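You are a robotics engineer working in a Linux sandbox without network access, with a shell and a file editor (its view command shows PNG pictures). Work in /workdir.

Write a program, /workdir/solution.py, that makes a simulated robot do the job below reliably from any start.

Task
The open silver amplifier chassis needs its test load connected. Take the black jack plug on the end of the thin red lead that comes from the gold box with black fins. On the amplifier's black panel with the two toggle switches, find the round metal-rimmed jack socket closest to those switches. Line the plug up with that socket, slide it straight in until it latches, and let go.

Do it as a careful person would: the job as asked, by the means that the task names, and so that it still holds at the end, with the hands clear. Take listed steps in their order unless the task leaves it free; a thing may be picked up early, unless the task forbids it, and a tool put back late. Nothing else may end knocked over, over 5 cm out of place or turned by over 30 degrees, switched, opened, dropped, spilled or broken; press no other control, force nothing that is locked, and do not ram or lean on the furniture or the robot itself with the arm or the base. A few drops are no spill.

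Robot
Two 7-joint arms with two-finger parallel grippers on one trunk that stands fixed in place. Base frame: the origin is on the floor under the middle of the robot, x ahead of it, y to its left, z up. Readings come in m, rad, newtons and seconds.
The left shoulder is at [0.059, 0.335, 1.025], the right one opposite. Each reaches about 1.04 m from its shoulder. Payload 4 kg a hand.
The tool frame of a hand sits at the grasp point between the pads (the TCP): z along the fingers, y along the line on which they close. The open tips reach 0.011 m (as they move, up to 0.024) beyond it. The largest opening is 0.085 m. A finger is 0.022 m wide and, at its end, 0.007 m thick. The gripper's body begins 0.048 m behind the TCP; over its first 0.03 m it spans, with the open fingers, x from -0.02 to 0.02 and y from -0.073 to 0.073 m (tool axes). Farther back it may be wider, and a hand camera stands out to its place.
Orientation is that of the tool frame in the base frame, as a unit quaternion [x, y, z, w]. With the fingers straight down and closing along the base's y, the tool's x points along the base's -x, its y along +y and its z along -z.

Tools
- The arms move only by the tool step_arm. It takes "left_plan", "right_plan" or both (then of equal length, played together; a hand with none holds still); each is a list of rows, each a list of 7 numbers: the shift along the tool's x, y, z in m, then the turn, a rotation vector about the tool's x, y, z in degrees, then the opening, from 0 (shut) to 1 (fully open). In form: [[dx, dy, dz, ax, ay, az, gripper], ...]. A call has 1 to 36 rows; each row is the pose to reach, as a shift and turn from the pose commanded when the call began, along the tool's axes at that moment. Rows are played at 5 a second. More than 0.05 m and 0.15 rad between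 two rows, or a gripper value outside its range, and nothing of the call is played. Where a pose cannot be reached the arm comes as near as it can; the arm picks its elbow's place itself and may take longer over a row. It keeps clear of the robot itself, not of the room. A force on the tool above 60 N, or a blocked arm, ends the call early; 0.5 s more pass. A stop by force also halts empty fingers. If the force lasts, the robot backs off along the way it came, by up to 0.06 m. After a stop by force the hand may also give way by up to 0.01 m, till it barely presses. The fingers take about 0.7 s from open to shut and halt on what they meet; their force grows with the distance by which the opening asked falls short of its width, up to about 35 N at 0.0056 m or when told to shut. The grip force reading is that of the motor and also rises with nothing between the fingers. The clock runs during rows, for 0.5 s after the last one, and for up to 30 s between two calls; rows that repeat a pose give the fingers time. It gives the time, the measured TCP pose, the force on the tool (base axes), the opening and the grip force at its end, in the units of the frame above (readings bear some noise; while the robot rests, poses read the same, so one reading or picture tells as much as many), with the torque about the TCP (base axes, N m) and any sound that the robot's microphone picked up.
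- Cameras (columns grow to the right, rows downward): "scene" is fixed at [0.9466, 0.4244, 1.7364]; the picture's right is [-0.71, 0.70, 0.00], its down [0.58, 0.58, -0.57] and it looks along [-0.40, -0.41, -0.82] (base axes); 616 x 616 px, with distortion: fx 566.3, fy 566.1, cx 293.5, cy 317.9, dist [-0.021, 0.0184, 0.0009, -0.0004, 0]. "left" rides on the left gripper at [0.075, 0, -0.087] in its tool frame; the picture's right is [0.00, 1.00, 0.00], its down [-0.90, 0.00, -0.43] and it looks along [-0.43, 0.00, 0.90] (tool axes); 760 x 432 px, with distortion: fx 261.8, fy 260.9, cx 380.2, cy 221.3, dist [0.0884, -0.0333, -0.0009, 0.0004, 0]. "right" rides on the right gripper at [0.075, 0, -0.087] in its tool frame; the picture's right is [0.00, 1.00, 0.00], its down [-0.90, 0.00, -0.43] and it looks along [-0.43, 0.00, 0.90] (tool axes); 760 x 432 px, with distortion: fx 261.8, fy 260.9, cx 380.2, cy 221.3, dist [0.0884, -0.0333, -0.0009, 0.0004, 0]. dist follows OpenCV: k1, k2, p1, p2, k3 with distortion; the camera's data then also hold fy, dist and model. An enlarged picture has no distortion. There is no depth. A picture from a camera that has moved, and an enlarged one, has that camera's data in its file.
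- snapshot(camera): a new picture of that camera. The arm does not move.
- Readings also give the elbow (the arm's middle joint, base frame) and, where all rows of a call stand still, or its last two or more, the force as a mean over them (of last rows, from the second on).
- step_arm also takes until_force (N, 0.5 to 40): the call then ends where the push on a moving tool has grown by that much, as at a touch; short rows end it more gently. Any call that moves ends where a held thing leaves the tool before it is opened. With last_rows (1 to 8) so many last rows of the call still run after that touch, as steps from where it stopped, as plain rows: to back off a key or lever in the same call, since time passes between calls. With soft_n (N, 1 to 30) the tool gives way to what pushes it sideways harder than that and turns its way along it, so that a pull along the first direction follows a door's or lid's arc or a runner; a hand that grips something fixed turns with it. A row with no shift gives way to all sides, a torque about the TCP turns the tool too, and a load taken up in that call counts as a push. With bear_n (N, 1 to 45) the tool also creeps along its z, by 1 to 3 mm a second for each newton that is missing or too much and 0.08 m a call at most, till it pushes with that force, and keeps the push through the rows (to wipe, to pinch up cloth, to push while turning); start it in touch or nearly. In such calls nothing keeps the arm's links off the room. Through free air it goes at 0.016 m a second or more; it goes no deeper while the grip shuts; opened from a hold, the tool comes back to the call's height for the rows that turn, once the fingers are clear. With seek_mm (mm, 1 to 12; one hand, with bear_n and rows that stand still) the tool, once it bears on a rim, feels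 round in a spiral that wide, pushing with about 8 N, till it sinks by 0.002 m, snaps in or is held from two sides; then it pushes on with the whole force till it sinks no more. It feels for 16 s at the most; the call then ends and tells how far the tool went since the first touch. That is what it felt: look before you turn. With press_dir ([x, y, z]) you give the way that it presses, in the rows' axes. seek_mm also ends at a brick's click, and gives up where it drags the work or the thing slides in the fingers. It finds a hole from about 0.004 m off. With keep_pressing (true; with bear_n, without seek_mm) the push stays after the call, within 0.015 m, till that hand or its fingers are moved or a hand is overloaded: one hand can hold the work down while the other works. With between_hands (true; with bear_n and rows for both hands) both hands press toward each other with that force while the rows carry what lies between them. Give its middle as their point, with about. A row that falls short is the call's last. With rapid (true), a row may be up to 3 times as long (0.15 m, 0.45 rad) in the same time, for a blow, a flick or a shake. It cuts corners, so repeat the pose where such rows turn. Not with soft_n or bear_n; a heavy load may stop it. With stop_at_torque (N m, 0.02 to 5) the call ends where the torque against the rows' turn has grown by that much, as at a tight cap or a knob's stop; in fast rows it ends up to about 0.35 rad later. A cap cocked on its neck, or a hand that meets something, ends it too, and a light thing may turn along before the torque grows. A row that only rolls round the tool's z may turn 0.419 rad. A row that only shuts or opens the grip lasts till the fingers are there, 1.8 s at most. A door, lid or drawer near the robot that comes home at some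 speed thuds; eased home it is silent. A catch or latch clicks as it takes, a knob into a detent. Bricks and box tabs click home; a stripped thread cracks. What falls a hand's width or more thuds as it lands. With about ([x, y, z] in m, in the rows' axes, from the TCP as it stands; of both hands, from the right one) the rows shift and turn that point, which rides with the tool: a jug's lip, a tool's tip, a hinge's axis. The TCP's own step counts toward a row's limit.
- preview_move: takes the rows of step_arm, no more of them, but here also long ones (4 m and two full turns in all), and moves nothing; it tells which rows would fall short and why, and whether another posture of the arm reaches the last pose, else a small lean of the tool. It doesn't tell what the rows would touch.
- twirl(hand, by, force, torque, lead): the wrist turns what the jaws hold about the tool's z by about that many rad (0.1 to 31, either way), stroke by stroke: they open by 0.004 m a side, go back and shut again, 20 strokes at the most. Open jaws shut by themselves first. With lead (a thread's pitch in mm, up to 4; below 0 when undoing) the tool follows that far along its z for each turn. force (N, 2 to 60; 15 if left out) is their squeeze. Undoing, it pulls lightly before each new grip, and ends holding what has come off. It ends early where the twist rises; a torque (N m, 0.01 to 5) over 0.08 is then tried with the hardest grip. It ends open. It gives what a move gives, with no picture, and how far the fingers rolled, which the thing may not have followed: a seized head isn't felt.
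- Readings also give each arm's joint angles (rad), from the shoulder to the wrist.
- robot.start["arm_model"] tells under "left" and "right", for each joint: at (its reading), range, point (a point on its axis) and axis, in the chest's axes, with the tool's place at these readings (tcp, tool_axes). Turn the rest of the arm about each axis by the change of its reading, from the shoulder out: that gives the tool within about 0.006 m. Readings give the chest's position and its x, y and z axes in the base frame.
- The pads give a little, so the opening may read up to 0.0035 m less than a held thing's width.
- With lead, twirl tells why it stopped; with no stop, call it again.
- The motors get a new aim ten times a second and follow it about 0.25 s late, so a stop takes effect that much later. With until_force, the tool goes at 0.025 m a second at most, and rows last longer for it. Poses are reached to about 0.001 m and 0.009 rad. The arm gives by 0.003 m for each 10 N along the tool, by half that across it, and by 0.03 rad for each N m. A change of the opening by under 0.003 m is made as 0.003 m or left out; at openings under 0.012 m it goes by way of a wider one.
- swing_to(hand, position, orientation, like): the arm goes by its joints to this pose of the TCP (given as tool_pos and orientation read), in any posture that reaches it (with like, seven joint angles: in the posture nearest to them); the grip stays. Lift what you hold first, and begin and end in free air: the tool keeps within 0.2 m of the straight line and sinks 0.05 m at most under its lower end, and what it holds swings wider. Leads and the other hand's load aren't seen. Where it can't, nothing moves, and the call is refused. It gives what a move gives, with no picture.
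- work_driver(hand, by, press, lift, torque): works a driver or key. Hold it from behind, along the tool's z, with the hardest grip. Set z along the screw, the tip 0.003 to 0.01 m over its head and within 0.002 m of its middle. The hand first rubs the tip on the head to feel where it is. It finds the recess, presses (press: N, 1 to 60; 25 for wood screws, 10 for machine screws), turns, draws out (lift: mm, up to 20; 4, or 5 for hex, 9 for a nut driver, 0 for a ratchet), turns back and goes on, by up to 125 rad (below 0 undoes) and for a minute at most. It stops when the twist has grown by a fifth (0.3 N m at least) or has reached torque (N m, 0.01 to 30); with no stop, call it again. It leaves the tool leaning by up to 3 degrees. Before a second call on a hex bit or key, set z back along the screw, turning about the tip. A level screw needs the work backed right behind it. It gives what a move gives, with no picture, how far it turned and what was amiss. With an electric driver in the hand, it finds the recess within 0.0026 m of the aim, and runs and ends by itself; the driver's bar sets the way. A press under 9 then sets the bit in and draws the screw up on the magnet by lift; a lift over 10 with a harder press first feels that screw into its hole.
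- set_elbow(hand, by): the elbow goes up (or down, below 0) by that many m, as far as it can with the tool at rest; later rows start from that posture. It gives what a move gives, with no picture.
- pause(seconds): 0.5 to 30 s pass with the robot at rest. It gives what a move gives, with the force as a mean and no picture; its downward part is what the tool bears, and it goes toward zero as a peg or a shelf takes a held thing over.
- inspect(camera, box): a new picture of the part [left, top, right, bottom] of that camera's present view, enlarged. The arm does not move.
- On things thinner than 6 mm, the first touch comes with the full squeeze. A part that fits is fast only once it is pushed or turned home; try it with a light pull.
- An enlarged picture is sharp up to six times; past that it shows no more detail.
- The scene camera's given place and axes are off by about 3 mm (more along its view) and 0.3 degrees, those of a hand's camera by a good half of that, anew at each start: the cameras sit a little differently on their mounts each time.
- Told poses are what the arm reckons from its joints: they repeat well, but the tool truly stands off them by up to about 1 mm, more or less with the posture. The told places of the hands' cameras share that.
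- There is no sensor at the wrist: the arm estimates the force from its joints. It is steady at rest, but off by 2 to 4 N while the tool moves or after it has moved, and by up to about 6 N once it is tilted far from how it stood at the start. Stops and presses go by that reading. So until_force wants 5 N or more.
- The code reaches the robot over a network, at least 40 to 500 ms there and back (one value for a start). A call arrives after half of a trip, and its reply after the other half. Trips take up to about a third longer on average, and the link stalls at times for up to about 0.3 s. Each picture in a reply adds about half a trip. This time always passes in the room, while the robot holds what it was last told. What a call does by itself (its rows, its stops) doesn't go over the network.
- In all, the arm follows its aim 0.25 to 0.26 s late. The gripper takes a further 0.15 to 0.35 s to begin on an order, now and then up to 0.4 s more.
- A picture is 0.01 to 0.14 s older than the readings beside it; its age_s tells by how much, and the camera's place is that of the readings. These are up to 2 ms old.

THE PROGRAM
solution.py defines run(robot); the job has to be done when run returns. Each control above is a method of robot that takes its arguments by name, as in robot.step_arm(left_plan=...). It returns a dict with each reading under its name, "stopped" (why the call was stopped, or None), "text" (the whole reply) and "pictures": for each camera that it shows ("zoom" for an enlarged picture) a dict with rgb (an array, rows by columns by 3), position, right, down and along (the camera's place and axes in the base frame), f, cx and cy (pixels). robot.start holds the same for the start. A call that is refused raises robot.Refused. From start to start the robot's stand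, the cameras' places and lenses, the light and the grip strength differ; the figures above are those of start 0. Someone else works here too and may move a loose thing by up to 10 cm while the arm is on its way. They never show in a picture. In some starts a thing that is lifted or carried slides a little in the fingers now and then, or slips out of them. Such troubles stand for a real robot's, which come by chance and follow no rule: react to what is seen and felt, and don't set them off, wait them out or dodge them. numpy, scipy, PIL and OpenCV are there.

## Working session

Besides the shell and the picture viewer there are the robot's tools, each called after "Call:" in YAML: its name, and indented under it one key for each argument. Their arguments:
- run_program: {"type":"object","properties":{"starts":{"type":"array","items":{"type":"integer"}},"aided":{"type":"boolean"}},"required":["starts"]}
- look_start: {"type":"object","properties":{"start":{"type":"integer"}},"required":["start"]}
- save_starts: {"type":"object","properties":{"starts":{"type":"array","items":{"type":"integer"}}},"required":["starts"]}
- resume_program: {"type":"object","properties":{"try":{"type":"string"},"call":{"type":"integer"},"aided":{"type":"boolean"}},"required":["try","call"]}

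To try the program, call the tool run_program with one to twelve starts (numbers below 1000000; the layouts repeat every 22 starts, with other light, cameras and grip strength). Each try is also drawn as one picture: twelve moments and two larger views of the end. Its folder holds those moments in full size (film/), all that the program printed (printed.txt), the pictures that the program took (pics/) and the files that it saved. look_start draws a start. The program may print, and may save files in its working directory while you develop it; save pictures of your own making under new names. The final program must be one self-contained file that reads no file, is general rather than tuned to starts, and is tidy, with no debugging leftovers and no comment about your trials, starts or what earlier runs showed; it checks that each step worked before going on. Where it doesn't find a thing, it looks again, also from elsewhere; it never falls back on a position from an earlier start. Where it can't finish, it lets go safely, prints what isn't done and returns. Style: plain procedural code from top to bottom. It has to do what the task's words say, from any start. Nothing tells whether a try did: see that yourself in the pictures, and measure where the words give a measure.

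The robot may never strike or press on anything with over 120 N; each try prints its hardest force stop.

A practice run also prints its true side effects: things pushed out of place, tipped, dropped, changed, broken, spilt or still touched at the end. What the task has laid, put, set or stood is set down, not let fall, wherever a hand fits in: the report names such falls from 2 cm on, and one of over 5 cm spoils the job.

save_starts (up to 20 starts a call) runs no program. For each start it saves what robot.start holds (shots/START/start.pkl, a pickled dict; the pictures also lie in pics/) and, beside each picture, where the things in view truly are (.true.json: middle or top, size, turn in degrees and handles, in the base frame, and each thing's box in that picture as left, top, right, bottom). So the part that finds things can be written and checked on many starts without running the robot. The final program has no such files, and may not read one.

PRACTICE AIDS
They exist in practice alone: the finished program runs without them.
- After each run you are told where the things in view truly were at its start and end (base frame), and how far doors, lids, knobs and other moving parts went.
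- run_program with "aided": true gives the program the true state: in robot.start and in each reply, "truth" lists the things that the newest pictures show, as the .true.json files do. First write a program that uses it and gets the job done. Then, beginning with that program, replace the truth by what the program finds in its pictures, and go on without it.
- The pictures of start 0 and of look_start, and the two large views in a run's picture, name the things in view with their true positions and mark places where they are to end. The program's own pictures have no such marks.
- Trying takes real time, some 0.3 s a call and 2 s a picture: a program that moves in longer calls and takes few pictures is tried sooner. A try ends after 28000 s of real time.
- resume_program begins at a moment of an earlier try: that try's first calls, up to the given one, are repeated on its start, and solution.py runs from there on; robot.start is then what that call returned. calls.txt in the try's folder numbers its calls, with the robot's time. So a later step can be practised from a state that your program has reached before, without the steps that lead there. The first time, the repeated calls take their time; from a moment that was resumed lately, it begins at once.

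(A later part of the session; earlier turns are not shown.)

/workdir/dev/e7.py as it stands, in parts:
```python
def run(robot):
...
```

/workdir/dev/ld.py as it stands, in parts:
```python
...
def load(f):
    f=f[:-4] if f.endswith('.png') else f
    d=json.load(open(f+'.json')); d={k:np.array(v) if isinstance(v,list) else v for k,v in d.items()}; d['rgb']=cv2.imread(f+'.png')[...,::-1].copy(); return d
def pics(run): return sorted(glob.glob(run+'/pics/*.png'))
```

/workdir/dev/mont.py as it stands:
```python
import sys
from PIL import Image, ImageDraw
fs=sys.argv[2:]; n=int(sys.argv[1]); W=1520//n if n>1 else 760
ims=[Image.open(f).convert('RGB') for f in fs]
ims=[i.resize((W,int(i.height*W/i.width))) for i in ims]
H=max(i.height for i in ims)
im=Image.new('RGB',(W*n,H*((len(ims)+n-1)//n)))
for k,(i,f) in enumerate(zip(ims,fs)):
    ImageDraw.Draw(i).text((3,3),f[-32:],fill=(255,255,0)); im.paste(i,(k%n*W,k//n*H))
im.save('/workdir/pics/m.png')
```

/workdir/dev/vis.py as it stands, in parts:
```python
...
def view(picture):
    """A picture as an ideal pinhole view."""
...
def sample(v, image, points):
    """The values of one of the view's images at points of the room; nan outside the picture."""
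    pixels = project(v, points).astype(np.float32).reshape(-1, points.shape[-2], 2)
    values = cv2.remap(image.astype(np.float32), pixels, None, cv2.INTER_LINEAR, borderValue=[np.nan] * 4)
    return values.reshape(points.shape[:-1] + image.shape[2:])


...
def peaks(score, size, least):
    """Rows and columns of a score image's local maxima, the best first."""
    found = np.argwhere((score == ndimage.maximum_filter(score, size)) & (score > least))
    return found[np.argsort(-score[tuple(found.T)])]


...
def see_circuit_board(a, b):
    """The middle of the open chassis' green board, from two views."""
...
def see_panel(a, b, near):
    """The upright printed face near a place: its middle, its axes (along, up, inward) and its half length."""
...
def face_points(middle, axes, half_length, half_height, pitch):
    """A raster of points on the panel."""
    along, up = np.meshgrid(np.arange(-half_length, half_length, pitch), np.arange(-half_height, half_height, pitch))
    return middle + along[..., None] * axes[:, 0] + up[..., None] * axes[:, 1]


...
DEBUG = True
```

```bash
cd /workdir; ls; ls dev; cat dev/lib.py; cat dev/vis.py
```

```text
dev
pics
runs
shots
solution.py
start0
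tab.py
e1.py
e2.py
e3.py
e4.py
e5.py
e6.py
e7.py
ik.py
ld.py
lib.py
mont.py
t1.py
t2.py
t3.py
t4.py
vis.py
import numpy as np, cv2, pickle
from scipy.spatial.transform import Rotation as Rot

def unit(v):
    v = np.asarray(v, float)
    return v / np.linalg.norm(v)

def pose(r, hand):
    return np.array(r[hand + "_tool_pos"], float), Rot.from_quat(r[hand + "_orientation"]).as_matrix()

def frame(z, xhint):
    z = unit(z); x = np.asarray(xhint, float); x = unit(x - z * (x @ z))
    return np.column_stack([x, np.cross(z, x), z])

CAM = np.array([0.075, 0, -0.087])
def cam_pose(eye, target, xhint):
    """tool pose that puts the hand camera at eye looking at target"""
    C = frame(np.subtract(target, eye), xhint)
    R = C @ Rot.from_euler('y', 25.45, degrees=True).as_matrix()
    return np.asarray(eye) - R @ CAM, R

def rows_to(p0, R0, p1, R1, grip, step=0.04, turn=0.12):
    d = R0.T @ (np.asarray(p1) - p0); w = Rot.from_matrix(R0.T @ R1).as_rotvec()
    n = int(max(1, np.ceil(np.linalg.norm(d) / step), np.ceil(np.linalg.norm(w) / turn)))
    return [[*(d * k / n), *np.degrees(w * k / n), grip] for k in range(1, n + 1)]

def move(robot, r, hand, p, R, grip, step=0.04, turn=0.12, **kw):
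    while True:
        rows = rows_to(*pose(r, hand), p, R, grip, step, turn)
        r = robot.step_arm(**{hand + "_plan": [[float(v) for v in q] for q in rows[:36]]}, **kw)
        if len(rows) <= 36 or r["stopped"]: break
    q, Q = pose(r, hand)
    print(hand, 'move', np.round(p, 3), 'err', np.round(q - p, 4), round(Rot.from_matrix(Q.T @ R).magnitude(), 3), r['stopped'], r[hand+'_ft_force'], r[hand+'_opening'], r[hand+'_joint angles'], list(r['pictures']))
    return r

def project(pic, P):
    d = np.atleast_2d(P) - pic['position']
    c = np.stack([d @ pic['right'], d @ pic['down'], d @ pic['along']], -1)
    K = np.array([[pic['f'], 0, pic['cx']], [0, pic.get('fy', pic['f']), pic['cy']], [0, 0, 1.]])
    uv, _ = cv2.projectPoints(c.reshape(-1, 1, 3), np.zeros(3), np.zeros(3), K, np.array(pic.get('dist', np.zeros(5)), float))
    return uv.reshape(-1, 2)

def zoom(robot, pic, cam, P, w, h=None):
    u, v = project(pic, P)[0]; h = h or w
    return robot.inspect(camera=cam, box=[int(u - w / 2), int(v - h / 2), int(u + w / 2), int(v + h / 2)])

def hold(a, t, r):
    a = unit(a); up = unit(np.array([0, 0, 1.]) - a * a[2]); side = np.cross(up, a)
    n = up * np.cos(r) + side * np.sin(r)
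    return frame(a * np.sin(t) - n * np.cos(t), a * np.cos(t) + n * np.sin(t))

def truth(robot, cam, name):
    s = robot.snapshot(camera=cam)
    for t in s.get('truth', []):
        if t['name'] == name: print('  truth', t); return s, t
    print('  truth: none'); return s, None

def ray(pic, uv):
    K = np.array([[pic['f'], 0, pic['cx']], [0, pic.get('fy', pic['f']), pic['cy']], [0, 0, 1.]])
    n = cv2.undistortPoints(np.array(uv, float).reshape(-1, 1, 2), K, np.array(pic.get('dist', np.zeros(5)), float)).reshape(-1, 2)
    d = n[:, :1] * pic['right'] + n[:, 1:] * pic['down'] + pic['along']
    return d / np.linalg.norm(d, axis=1, keepdims=True)

def tr(r, name='speaker plug'):
    for t in r.get('truth', []):
        if t['name'] == name: return t

def extra(r):
    return [l for l in r['text'].split('\n') if not l.startswith(('left_', 'right_', 'left j', 'right j', 'chest', 'clock'))]
def show(tag, r):
    tt = tr(r) or {}; q, Q = pose(r, 'left')
    print(tag, r['clock'], np.round(q, 4), r.get('left_mean force', r['left_ft_force']), r['left_opening'], tt.get('centre'), tt.get('tilt'), tt and np.round(Q.T @ (tt['centre'] - q) * 1000), extra(r))
import cv2
import numpy as np
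from scipy import ndimage
from scipy.spatial.transform import Rotation

UP = np.array([0.0, 0.0, 1.0])

# The jack plug, measured from the barrel's front face toward the tip: (place, radius) in m.
BARREL = [(-0.047, 0.0036), (-0.040, 0.0036), (-0.0395, 0.004), (-0.031, 0.0065), (-0.001, 0.0065)]
SHAFT = [(0.002, 0.00317), (0.022, 0.00317), (0.0239, 0.0022), (0.028, 0.00295), (0.031, 0.0007)]
SHAFT_LENGTH = 0.031
BARREL_RADIUS = 0.0065
WASHER_RADIUS = 0.008       # the socket's metal rim
SOCKET_HEIGHT = 0.004       # how far its mouth stands out from the panel


# ---------------------------------------------------------------- geometry

def unit(v):
    v = np.asarray(v, float)
    return v / np.linalg.norm(v, axis=-1, keepdims=True)


def frame(z, x_hint):
    """Axes (as columns) with the given z, and x as near to x_hint as can be."""
    z = unit(z)
    x = unit(x_hint - z * np.dot(x_hint, z))
    return np.column_stack([x, np.cross(z, x), z])


def grid(*axes):
    return np.stack(np.meshgrid(*axes, indexing="ij"), -1).reshape(-1, len(axes))


def search(score, start, reach, step, rounds=4):
    """The best parameters within reach of start, and their score: a full grid, then ever finer ones."""
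    step = np.array(step, float)
    tries = start + grid(*[np.arange(-round(r / s), round(r / s) + 1) * s for r, s in zip(reach, step)])
    for _ in range(rounds + 1):
        values = np.concatenate([score(tries[k:k + 2000]) for k in range(0, len(tries), 2000)])
        best = tries[np.argmax(values)]
        step = step / 2
        tries = best + step * grid(*[np.arange(-2, 3) if len(step) < 4 else np.arange(-1, 2)] * len(step))
    return best, values.max()


# ---------------------------------------------------------------- pictures

def view(picture):
    """A picture as an ideal pinhole view."""
    lens = np.array([[picture["f"], 0, picture["cx"]], [0, picture.get("fy", picture["f"]), picture["cy"]], [0, 0, 1]])
    rgb = picture["rgb"]
    if "dist" in picture:
        rgb = cv2.undistort(rgb, lens, np.array(picture["dist"], float))
    return {"rgb": rgb, "grey": cv2.cvtColor(rgb, cv2.COLOR_RGB2GRAY), "eye": np.array(picture["position"], float),
            "matrix": lens @ np.array([picture["right"], picture["down"], picture["along"]])}


def project(v, points):
    q = (points - v["eye"]) @ v["matrix"].T
    return q[..., :2] / np.maximum(q[..., 2:], 1e-6)


def rays(v, pixels):
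    return unit(np.column_stack([pixels, np.ones(len(pixels))]) @ np.linalg.inv(v["matrix"]).T)


def sample(v, image, points):
    """The values of one of the view's images at points of the room; nan outside the picture."""
    pixels = project(v, points).astype(np.float32).reshape(-1, points.shape[-2], 2)
    values = cv2.remap(image.astype(np.float32), pixels, None, cv2.INTER_LINEAR, borderValue=[np.nan] * 4)
    return values.reshape(points.shape[:-1] + image.shape[2:])


def triangulate(a, pixels_a, b, pixels_b):
    """Where the rays of two views pass each other, and by what angle they miss."""
    p, q, base = rays(a, pixels_a), rays(b, pixels_b), b["eye"] - a["eye"]
    cos = (p * q).sum(1)
    s = (p @ base - cos * (q @ base)) / np.maximum(1 - cos ** 2, 1e-9)
    on_a, on_b = a["eye"] + s[:, None] * p, b["eye"] + (s * cos - q @ base)[:, None] * q
    return (on_a + on_b) / 2, np.linalg.norm(on_a - on_b, axis=1) / np.maximum(s, 1e-6)


def point_cloud(a, b):
    """The places of the features that two views share."""
    sift = cv2.SIFT_create(contrastThreshold=0.01)
    (keys_a, marks_a), (keys_b, marks_b) = [sift.detectAndCompute(v["grey"], None) for v in (a, b)]
    if min(len(keys_a), len(keys_b)) < 20:
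        return np.zeros((0, 3))
    pairs = [m for m, n in cv2.BFMatcher().knnMatch(marks_a, marks_b, k=2) if m.distance < 0.8 * n.distance]
    points, miss = triangulate(a, np.reshape([keys_a[m.queryIdx].pt for m in pairs], (-1, 2)),
                               b, np.reshape([keys_b[m.trainIdx].pt for m in pairs], (-1, 2)))
    return points[miss < 0.005]


def peaks(score, size, least):
    """Rows and columns of a score image's local maxima, the best first."""
    found = np.argwhere((score == ndimage.maximum_filter(score, size)) & (score > least))
    return found[np.argsort(-score[tuple(found.T)])]


# ---------------------------------------------------------------- seeing the amplifier

def see_circuit_board(a, b):
    """The middle of the open chassis' green board, from two views."""
    middles = []
    for v in (a, b):
        red, green, blue = np.moveaxis(cv2.blur(v["rgb"], (3, 3)).astype(float), 2, 0)
        mask = (green > 1.3 * red + 10) & (green > 1.12 * blue + 5)
        labels, count = ndimage.label(ndimage.binary_closing(mask, np.ones((11, 11))))
        areas = ndimage.sum(mask, labels, range(count + 1))
        if areas.max() < 1200:
            return None
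        middles.append(np.argwhere(labels == areas.argmax()).mean(0)[None, ::-1])
    point, miss = triangulate(a, middles[0], b, middles[1])
    return point[0] if miss[0] < 0.05 and 0.2 < np.linalg.norm(point[0] - a["eye"]) < 0.9 else None


def see_panel(a, b, near):
    """The upright printed face near a place: its middle, its axes (along, up, inward) and its half length."""
    points = point_cloud(a, b)
    points = points[(np.abs(points - near) < [0.2, 0.35, 0.08]).all(1)]
    if len(points) < 40:
        return None
    flat, best = points[:, :2], np.zeros(len(points), bool)
    for i, j in np.random.default_rng(0).integers(len(points), size=(400, 2)):
        line = flat[j] - flat[i]
        on_line = np.abs((flat - flat[i]) @ [-line[1], line[0]]) < 0.001 * np.linalg.norm(line)
        if on_line.sum() > best.sum():
            best = on_line
    if best.sum() < 40:
        return None
    for _ in range(3):
        middle = points[best].mean(0)
        normal = np.linalg.svd(flat[best] - middle[:2], full_matrices=False)[2][1]
        best = np.abs((flat - middle[:2]) @ normal) < 0.001
    inward = np.append(normal, 0) * np.sign(normal @ (middle - a["eye"])[:2])
    axes = np.column_stack([np.cross(UP, inward), UP, inward])
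    return middle, axes, np.abs((points[best] - middle) @ axes[:, 0]).max()


def face_points(middle, axes, half_length, half_height, pitch):
    """A raster of points on the panel."""
    along, up = np.meshgrid(np.arange(-half_length, half_length, pitch), np.arange(-half_height, half_height, pitch))
    return middle + along[..., None] * axes[:, 0] + up[..., None] * axes[:, 1]


def sector_means(image, inner, outer):
    """For each pixel the means over the eight sectors of a ring round it (radii in pixels)."""
    rows, columns = np.mgrid[-int(outer):int(outer) + 1, -int(outer):int(outer) + 1]
    radius, sector = np.hypot(rows, columns), np.floor(np.arctan2(rows, columns) * 4 / np.pi + 0.5) % 8
    kernels = [(radius >= inner) & (radius <= outer) & (sector == k) for k in range(8)]
    return np.array([cv2.filter2D(image, -1, k / k.sum()) for k in kernels])


def see_sockets_and_switches(v, middle, axes, half_length):
    """Sockets are bright rings round a dark hole; toggle switches are wider, solid grey discs on black."""
    points = face_points(middle, axes, half_length + 0.02, 0.035, 0.0005)
    face = np.nan_to_num(sample(v, v["grey"], points))
    black, white = np.percentile(face[40:-40][face[40:-40] > 0], [15, 97])
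    face = (face - black) / (white - black)
    hole = sector_means(face, 1, 4).mean(0)
    socket = np.sort(sector_means(face, 9, 13), 0)[1] - 2 * hole
    rim = np.median(sector_means(face, 15, 18) - sector_means(face, 21, 23), 0)
    switch = np.minimum(rim, np.minimum(hole, sector_means(face, 4, 14).min(0)) * 2)
    if DEBUG: print(np.round(socket[tuple(peaks(socket, 31, 0.0)[:6].T)], 2), np.round(switch[tuple(peaks(switch, 31, 0.0)[:5].T)], 2))
    return points[tuple(peaks(socket, 31, 0.35).T)], points[tuple(peaks(switch, 31, 0.15).T)]


def see_rim(v, near, axes):
    """The exact middle of a socket's washer on the panel, and how distinct its edge is."""
    turns = np.linspace(0, 2 * np.pi, 72, endpoint=False)
    spokes = np.column_stack([np.cos(turns), np.sin(turns)]) @ axes[:, :2].T

    def edge(tries):
        middles = (near + tries[:, :2] @ axes[:, :2].T)[:, None]
        inside, outside = [sample(v, v["grey"], middles + (tries[:, 2, None, None] + d) * spokes) for d in (-0.0002, 0.0002)]
        return np.nan_to_num(np.tanh((inside - outside) / 100)).mean(1)

    best, score = search(edge, [0, 0, WASHER_RADIUS], [0.004, 0.004, 0.0004], [0.0002] * 3)
    if DEBUG: print('rim', np.round(best * 1000, 2), round(score, 2))
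    return near + axes[:, :2] @ best[:2], score


# ---------------------------------------------------------------- seeing the plug

def outline(profile, spacing):
    """Points along a turned profile, (place, radius), and the outward normals there."""
    points, normals = [], []
    for a, b in zip(np.array(profile[:-1]), np.array(profile[1:])):
        count = int(np.linalg.norm(b - a) / spacing)
        points += [a + (b - a) * (k + 0.5) / count for k in range(count)]
        normals += [unit([a[1] - b[1], b[0] - a[0]])] * count
    return np.array(points), np.array(normals)


def beside(v, shoulders, directions, places):
    """Points at (place, offset) on both sides of plug poses, in the plane that faces the view."""
    across = unit(np.cross(directions, shoulders - v["eye"]))
    places = np.concatenate([places, places * [1, -1]])
    return shoulders[:, None] + places[:, :1] * directions[:, None] + places[:, 1:] * across[:, None]


def lead_images(v):
    """How black and how red each pixel is, 0 to 1."""
    rgb = cv2.GaussianBlur(v["rgb"].astype(np.float32), (0, 0), 0.7)
    red, green, blue = np.moveaxis(rgb, 2, 0)
    black = np.clip(1.6 - 3 * rgb.max(2) / np.percentile(rgb.max(2), 75), 0, 1)
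    redness = (red - green - 1.5 * np.maximum(green - blue, 0)) / (red + 20)
    return black, np.clip(redness * 4, 0, 1)


def plug_likeness(v, black, red, shoulders, directions):
    """A black barrel of the right size that stands free, with a thin red lead at its back."""
    def values(image, along, across):
        return np.nan_to_num(sample(v, image, beside(v, shoulders, directions, grid(along, across))))

    barrel = values(black, np.linspace(-0.03, -0.003, 7), [0.0015, 0.004]).mean(1)
    boot = values(black, [-0.044, -0.04, -0.036], [0.001]).mean(1)
    flanks = values(black, np.linspace(-0.045, 0, 7), [0.0105]).mean(1)
    ahead = values(black, [0.004, 0.009, 0.016], [0.0055]).mean(1)
    lead = values(red, [-0.052, -0.056, -0.06], [0.0007]).mean(1)
    beside_lead = values(red, [-0.052, -0.056, -0.06], [0.008]).mean(1)
    return np.minimum(barrel + 0.5 * boot - flanks - 0.5 * ahead, 3 * (lead - beside_lead)) / 1.5 + 0.2 * barrel


def direction(yaw, pitch):
    return np.stack([np.cos(yaw) * np.cos(pitch), np.sin(yaw) * np.cos(pitch), np.sin(pitch)], -1)


def see_lying_plug(views, height):
    """The plug on a top of about the given height: its barrel's front face, its direction, and a score."""
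    images = [lead_images(v) for v in views]

    def likeness(tries, used):
        directions = direction(tries[:, 3], 0 * tries[:, 3])
        return np.mean([plug_likeness(views[k], *images[k], tries[:, :3] + 0.02 * directions, directions) for k in used], 0)

    v, (black, red) = views[0], images[0]
    scale = np.linalg.norm(v["matrix"][0]) / (v["eye"][2] - height)
    near_red = ndimage.distance_transform_edt(red < 0.4) < 0.035 * scale
    depth = ndimage.distance_transform_edt(black > 0.5)
    spots = np.argwhere(near_red & (depth > 0.002 * scale) & (depth < 0.008 * scale) & (depth == ndimage.maximum_filter(depth, 3)))
    if not len(spots):
        return None, None, 0
    lines = rays(v, spots[::len(spots) // 600 + 1, ::-1])
    middles = v["eye"] + lines * (height + BARREL_RADIUS - v["eye"][2]) / np.minimum(lines[:, 2:], -0.1)
    yaws = np.arange(0, 2 * np.pi, 0.1)
    tries = np.column_stack([np.repeat(middles, len(yaws), 0), np.tile(yaws, len(middles))])
    scores = np.concatenate([likeness(tries[k:k + 2000], [0]) for k in range(0, len(tries), 2000)])
    first = tries[scores.argmax()]
    slide = np.append((first[:3] - v["eye"]) / (first[2] - v["eye"][2]), 0)
    tries = first + np.arange(-0.03, 0.04, 0.002)[:, None] * slide if len(views) > 1 else first[None]
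    scores = likeness(tries, range(len(views)))
    best, score = search(lambda t: likeness(t, range(len(views))), tries[scores.argmax()], [0.004, 0.004, 0, 0.1], [0.001, 0.001, 0.002 * (len(views) > 1) + 1e-9, 0.05], 2)
    if DEBUG: print(len(spots), np.round(first, 4), np.round(scores.max(), 2))
    way = direction(best[3], 0.0)
    return best[:3] + 0.02 * way, way, score


def top_height(a, b):
    """The height of the table top that two views show."""
    heights = point_cloud(a, b)[:, 2]
    heights = heights[(heights > 0.4) & (heights < a["eye"][2] - 0.15)]
    if len(heights) < 10:
        return None
    votes = (np.abs(heights - heights[:, None]) < 0.003).sum(1)
    if DEBUG: print('votes', votes.max(), len(heights))
    return np.median(heights[np.abs(heights - heights[votes.argmax()]) < 0.004])
DEBUG = True
```

```bash
cd /workdir; cat dev/e7.py; cat dev/t4.py; cat dev/ld.py; ls runs; cat dev/ik.py
```

```text
def run(robot):
    r = robot.start
    T = {t['name']: t for t in r['truth']}
    plug = np.array(T['speaker plug']['centre']); jack = np.array([0.6975, plug[1] - 0.704, 0.896])
    def mv(r, hand, p, R):
        r = robot.step_arm(**{hand + "_plan": [[float(v) for v in q] for q in rows_to(*pose(r, hand), p, R, 1)]})
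        q, Q = pose(r, hand)
        if np.linalg.norm(q - p) > 0.004: print('short', hand, p, q - p)
        return r
    for y in (-0.22, -0.34):
        r = mv(r, 'right', *cam_pose([0.45, y, 1.18], [0.85, y, 0.92], [0, 0, -1])); robot.snapshot(camera='right')
    for dy in (-0.02, 0.07):
        r = mv(r, 'right', *cam_pose(jack + [-0.25, dy, 0.05], jack + [0, dy, 0.01], [0, 0, -1]))
        pic = robot.snapshot(camera='right')['pictures']['right']
        zoom(robot, pic, 'right', jack + [0, 0.025, 0], 380, 216)
    zoom(robot, pic, 'right', jack, 130, 74)
    for y in (0.25, 0.37):
        r = mv(r, 'left', *cam_pose([0.57, y, 1.10], [0.69, y, 0.75], [-1, 0, 0])); robot.snapshot(camera='left')
import sys,time; sys.path.insert(0,'dev')
from vis import *; from ld import *
np.set_printoptions(precision=4,suppress=True,linewidth=200)
for s in (4,22,29,39):
    V=[view(load(f)) for f in pics(f'runs/011_start{s}')]
    t=time.time()
    g=see_circuit_board(V[3],V[4]); print(s,'green',g)
    m,ax,hl=see_panel(V[6],V[8],g); print(m,np.degrees(np.arctan2(ax[1,2],ax[0,2])),hl)
    for v in (V[6],V[8]):
        so,sw=see_sockets_and_switches(v,m,ax,hl); print(so.ravel(),sw.ravel())
    c=so[np.linalg.norm(so-sw.mean(0),axis=1).argmin()]
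    print(see_rim(V[9],c,ax), see_rim(V[8],c,ax), see_rim(V[6],c,ax))
    h=top_height(V[10],V[11]); print(h)
    print(see_lying_plug(V[10:12],h), time.time()-t)
import json,glob,cv2,numpy as np
def load(f):
    f=f[:-4] if f.endswith('.png') else f
    d=json.load(open(f+'.json')); d={k:np.array(v) if isinstance(v,list) else v for k,v in d.items()}; d['rgb']=cv2.imread(f+'.png')[...,::-1].copy(); return d
def pics(run): return sorted(glob.glob(run+'/pics/*.png'))
002_start1
004_start0
005_start0
006_start0
006_start1
006_start2
006_start3
006_start4
006_start5
006_start6
006_start7
007_start0
008_start0
009_start0
010_start0
011_start22
011_start29
011_start39
011_start4
import sys; sys.path.insert(0,'dev')
from lib import *
from scipy.optimize import least_squares
S=pickle.load(open('shots/0/start.pkl','rb'))
def fk(m,q,chest=np.array([0,0,1.0248])):
    R=np.eye(3); t=np.zeros(3); pts=[]
    for a,p,ax,qq in zip(m['at'],m['point'],m['axis'],q):
        p=np.array(p); pts.append(R@p+t+chest)
        Q=Rot.from_rotvec(unit(ax)*(qq-a)).as_matrix()
        t=t+R@(p-Q@p); R=R@Q
    return R@m['tcp']+t+chest, R@np.array(m['tool_axes']).T, np.array(pts)
def ik(hand,p,R,q0):
    m=S['arm_model'][hand]; rg=np.array(m['range'])
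    def f(q):
        a,A,_=fk(m,q); return np.r_[a-p,0.3*Rot.from_matrix(A.T@R).as_rotvec(),0.001*(q-q0)]
    s=least_squares(f,np.clip(q0,rg[:,0]+1e-3,rg[:,1]-1e-3),bounds=(rg[:,0],rg[:,1]))
    return s.x,np.linalg.norm(s.fun[:6]),fk(m,s.x)[2]
def hold(a,t,r):
    a=unit(a); up=unit(np.array([0,0,1.])-a*a[2]); side=np.cross(up,a)
    n=up*np.cos(r)+side*np.sin(r)
    return frame(a*np.sin(t)-n*np.cos(t), a*np.cos(t)+n*np.sin(t))
if __name__=='__main__':
  np.set_printoptions(precision=2,suppress=True,linewidth=200)
  for t in (30,40,50):
   for r in (45,60):
    for dy in (0,-0.1):
      print('t',t,'r',r,'dy',dy)
      q=np.array([-0.3,0.85,-0.3,1.1,0.35,1.4,-1.7])
      T=np.radians(t)
      for P,a,rr in (([0.628,0.42+dy,0.765],[0,1,0],0),([0.55,0.3+dy,0.85],[1,1,0],0),([0.55,0.15+dy,0.85],[1,0,0],0),([0.6,-0.05+dy,0.9],[1,0,0],r),([0.62,-0.274+dy,0.9],[1,0,0],r),([0.665,-0.274+dy,0.9],[1,0,0],r)):
        q,e,pts=ik('left',np.array(P),hold(a,T,np.radians(rr)),q)
        print('  ',P,q,round(e,4),'elbow',pts[3],'wrist',pts[5])
```

```bash
cd /workdir; python3 - <<'E'
import sys; sys.path.insert(0,'dev')
from ld import *
fs=[pics(f'runs/011_start{s}')[8] for s in (4,22,29,39)]
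print(fs)
import subprocess
subprocess.run(['python3','dev/mont.py','2']+fs)
E
```

```text
['runs/011_start4/pics/011_zoom.png', 'runs/011_start22/pics/011_zoom.png', 'runs/011_start29/pics/011_zoom.png', 'runs/011_start39/pics/011_zoom.png']
```

View /workdir/pics/m.png

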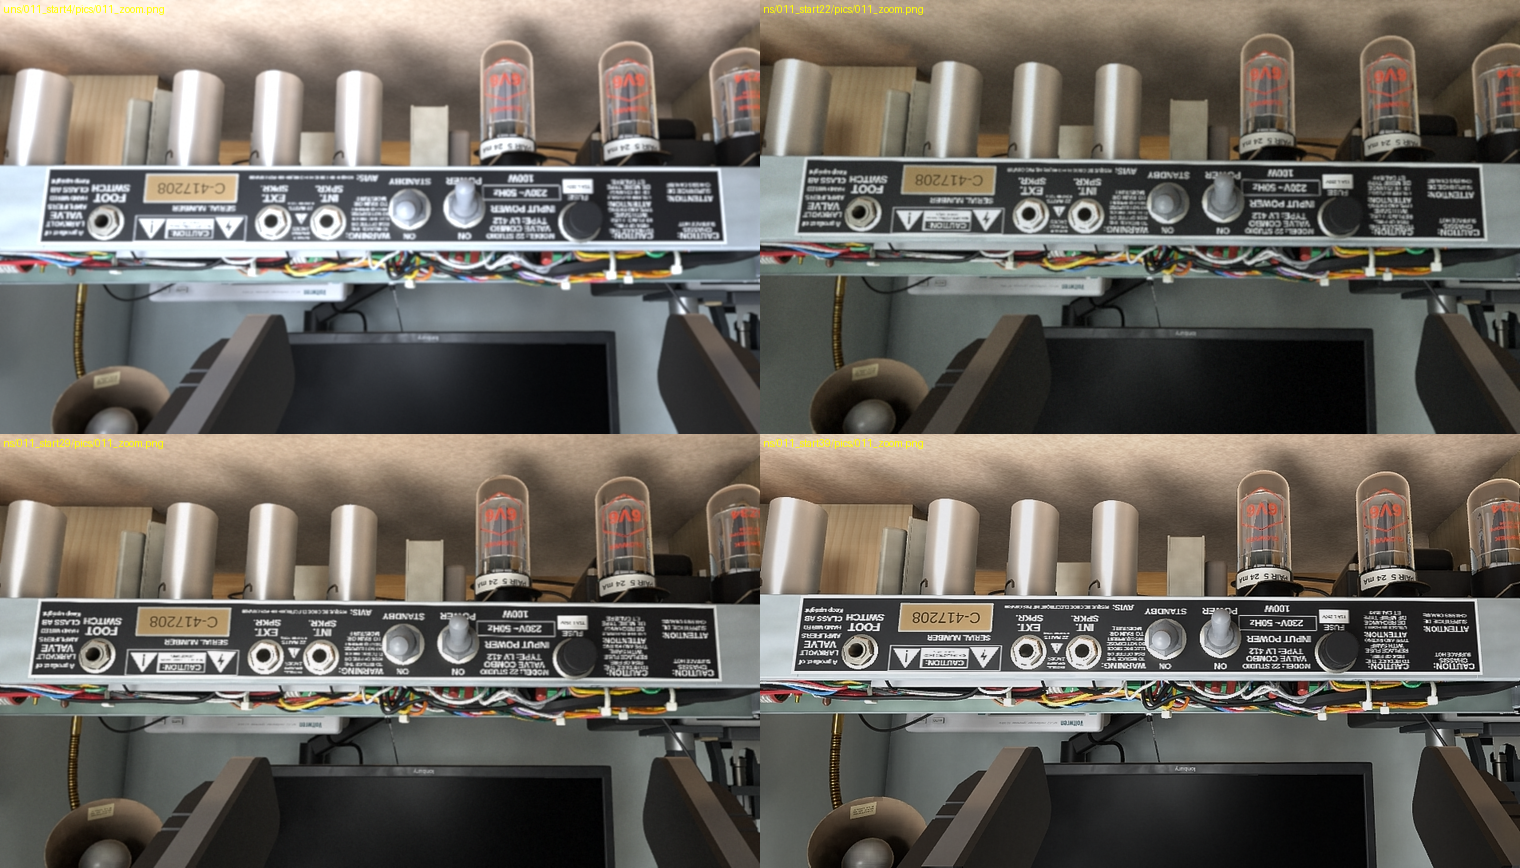

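View /workdir/start0/pics/000_scene.png

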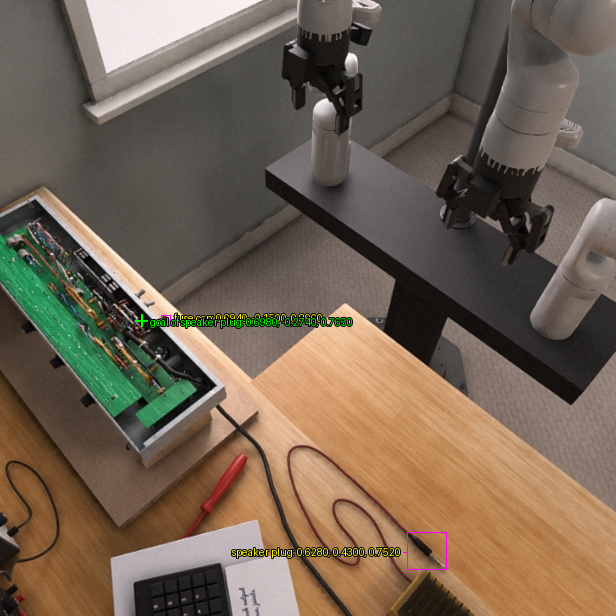

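```bash
cd /workdir; python3 - <<'E'
import re
s=open('dev/vis.py').read()
a=s.index('def sector_means'); b=s.index('def see_rim')
new='''def circle(axes, count):
    turns = np.arange(count) * 2 * np.pi / count
    return np.column_stack([np.cos(turns), np.sin(turns)]) @ axes[:, :2].T


def see_sockets_and_switches(views, middle, axes, half_length):
    """Both stand in round, bright washers on the black panel; only a socket has a dark hole."""
    pitch = 0.0005
    points = face_points(middle, axes, half_length + 0.02, 0.035, pitch)
    roundness, holes = [], []
    for v in views:
        face = np.log(sample(v, v["grey"], points) + 10)

        def ring(radius):
            return np.array([np.roll(face, (-round(dy), -round(dx)), (0, 1)) for dx, dy in circle(np.eye(2), 32) * radius / pitch])

        roundness.append([np.nan_to_num(np.clip((ring(r - 0.001) - ring(r + 0.001)) / 0.6, -1, 1)).mean(0)
                          for r in np.arange(0.008, 0.0111, 0.0005)])
        holes.append(np.median(ring(0.006), 0) - ndimage.minimum_filter(cv2.blur(np.nan_to_num(face), (5, 5)), 5))
    score = np.mean(roundness, 0).max(0)
    found = tuple(peaks(score, 31, 0.3).T)
    hollow = np.mean(holes, 0)[found]
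    if DEBUG: print(np.round(score[found][:9], 2), np.round(hollow[:9], 2), np.mean(roundness, 0).argmax(0)[found][:9], np.round(points[found][:9, 1], 3))
    found = tuple(peaks(score, 31, 0.6).T)
    hollow = np.mean(holes, 0)[found] > 0.8
    return points[found][hollow], points[found][~hollow]


'''
s=s[:a]+new+s[b:]
s=s.replace('WASHER_RADIUS = 0.008 ','WASHER_RADIUS = 0.0086')
open('dev/vis.py','w').write(s)
E
cat > dev/t5.py <<'E'
import sys,time; sys.path.insert(0,'dev')
from vis import *; from ld import *
np.set_printoptions(precision=4,suppress=True,linewidth=250)
for s in (4,22,29,39):
    V=[view(load(f)) for f in pics(f'runs/011_start{s}')]
    t=time.time()
    g=see_circuit_board(V[3],V[4])
    m,ax,hl=see_panel(V[6],V[8],g)
    so,sw=see_sockets_and_switches((V[6],V[8]),m,ax,hl); print(len(so),len(sw),time.time()-t)
E
python3 dev/t5.py
```

```text
[0.97 0.94 0.94 0.93 0.82 0.72 0.6  0.59 0.58] [ 0.04  1.44  1.44  1.7  -0.1   0.4   0.14 -0.48  0.25] [5 1 1 1 5 6 1 1 1] [-0.332 -0.373 -0.399 -0.48  -0.306 -0.223 -0.191 -0.248 -0.286]
3 3 0.6327521800994873
[0.96 0.95 0.94 0.89 0.86 0.71 0.62 0.6  0.59] [ 1.8   0.02  1.76  1.88 -0.09  0.52  0.12 -0.49  0.35] [1 5 1 1 5 6 1 1 2] [-0.273 -0.233 -0.3   -0.38  -0.206 -0.124 -0.092 -0.15  -0.187]
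3 4 0.6261248588562012
[0.99 0.99 0.99 0.98 0.84 0.65 0.61 0.6  0.6 ] [ 0.08  1.89  1.57  1.58 -0.08  0.47  0.34  0.35  0.18] [5 1 1 1 5 6 1 0 6] [-0.335 -0.483 -0.376 -0.402 -0.308 -0.226 -0.289 -0.194 -0.354]
3 6 0.6005566120147705
[1.   1.   0.99 0.98 0.87 0.63 0.6  0.6  0.59] [ 1.59  1.5   1.79  0.09 -0.07  0.36  0.29  0.91  0.2 ] [1 1 1 4 5 0 0 5 1] [-0.324 -0.351 -0.431 -0.284 -0.257 -0.407 -0.376 -0.176 -0.221]
4 4 0.5342087745666504
```

```bash
cd /workdir; ls runs/010_start0/pics runs/009_start0/pics | head -80; cat runs/011_start4/pics/011_zoom.json; cat dev/e6.py
```

```text
runs/009_start0/pics:
039_zoom.json
039_zoom.png
040_right.json
040_right.png
048_zoom.json
048_zoom.png

runs/010_start0/pics:
040_zoom.json
040_zoom.png
041_right.json
041_right.png
042_left.json
042_left.png
052_zoom.json
052_zoom.png
053_left.json
053_left.png
{"position": [0.4463, -0.3037, 0.947], "right": [-0.0039, 1.0, 0.0041], "down": [0.1613, -0.0034, 0.9869], "along": [0.9869, 0.0046, -0.1613], "f": 533.2, "cx": 470.5, "cy": 237.1, "age_s": 0.028}def run(robot):
    r = robot.start
    ja = np.array([np.cos(np.radians(-1)), np.sin(np.radians(-1)), 0]); jack = np.array([0.6975, -0.2737, 0.896])
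    s, tt = truth(robot, 'right', 'speaker plug')
    l = robot.snapshot(camera='left')
    q, Q = pose(r, 'left'); a = np.array(Q.T @ ja)
    for k in range(8):
        r = robot.step_arm(left_plan=[[*(0.003 * a), 0, 0, 0, 0]]); show('push', r); print('   ', tr(r, 'internal speaker jack')['centre'], r['left_torque'])
    zoom(robot, s['pictures']['right'], 'right', jack - 0.02 * ja, 150, 86)
    l = robot.snapshot(camera='left')
```

```bash
cd /workdir; python3 dev/mont.py 2 runs/010_start0/pics/040_zoom.png runs/010_start0/pics/041_right.png runs/010_start0/pics/042_left.png runs/010_start0/pics/052_zoom.png; tail -30 runs/010_start0/printed.txt | cut -c1-260
```

```text
  truth {'name': 'speaker plug', 'centre': [0.683, -0.274, 0.897], 'size': [0.013, 0.013, 0.07], 'yaw': -91.0, 'tilt': 89, 'foot_top_z': [0.887, 0.906]}
push 61.6 [ 0.6707 -0.2607  0.9131] [-21.6, 4.5, 0.1] 0.0129 [0.684, -0.274, 0.896] 90 [ 4. -0. 25.] []
    [0.715, -0.274, 0.896] [0.21, -0.22, 0.08]
push 62.6 [ 0.6747 -0.2611  0.9126] [-19.7, 4.2, 0.3] 0.0129 [0.688, -0.274, 0.896] 90 [ 5. -0. 24.] []
    [0.715, -0.274, 0.896] [0.16, -0.18, -0.05]
push 63.6 [ 0.6786 -0.2607  0.9124] [-18.1, 3.4, -0.5] 0.0129 [0.691, -0.274, 0.896] 90 [ 4.  0. 24.] []
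    [0.716, -0.274, 0.896] [0.03, -0.23, 0.02]
push 64.6 [ 0.6802 -0.2611  0.9125] [-21.8, 6.7, -0.2] 0.0129 [0.693, -0.274, 0.896] 90 [ 4. -0. 24.] ['heard: snap']
    [0.716, -0.274, 0.896] [0.06, -0.25, 0.11]
push 65.6 [ 0.6806 -0.2612  0.9127] [-26.2, 8.3, 1.0] 0.0129 [0.693, -0.274, 0.896] 90 [ 4. -0. 24.] []
    [0.716, -0.275, 0.896] [0.14, -0.2, 0.07]
push 66.6 [ 0.6812 -0.2615  0.9126] [-28.7, 9.7, 1.3] 0.0129 [0.694, -0.275, 0.896] 90 [ 4.  0. 25.] []
    [0.716, -0.275, 0.896] [0.15, -0.25, 0.04]
push 67.7 [ 0.6896 -0.2633  0.9126] [-20.6, 2.6, 0.3] 0.0129 [0.702, -0.276, 0.896] 90 [ 4. -0. 24.] []
    [0.725, -0.276, 0.896] [0.0, -0.28, 0.07]
push 68.6 [ 0.6898 -0.2633  0.9127] [-24.9, 4.8, 0.8] 0.0129 [0.702, -0.276, 0.896] 90 [ 4. -0. 24.] []
    [0.725, -0.276, 0.896] [0.01, -0.29, 0.18]
```

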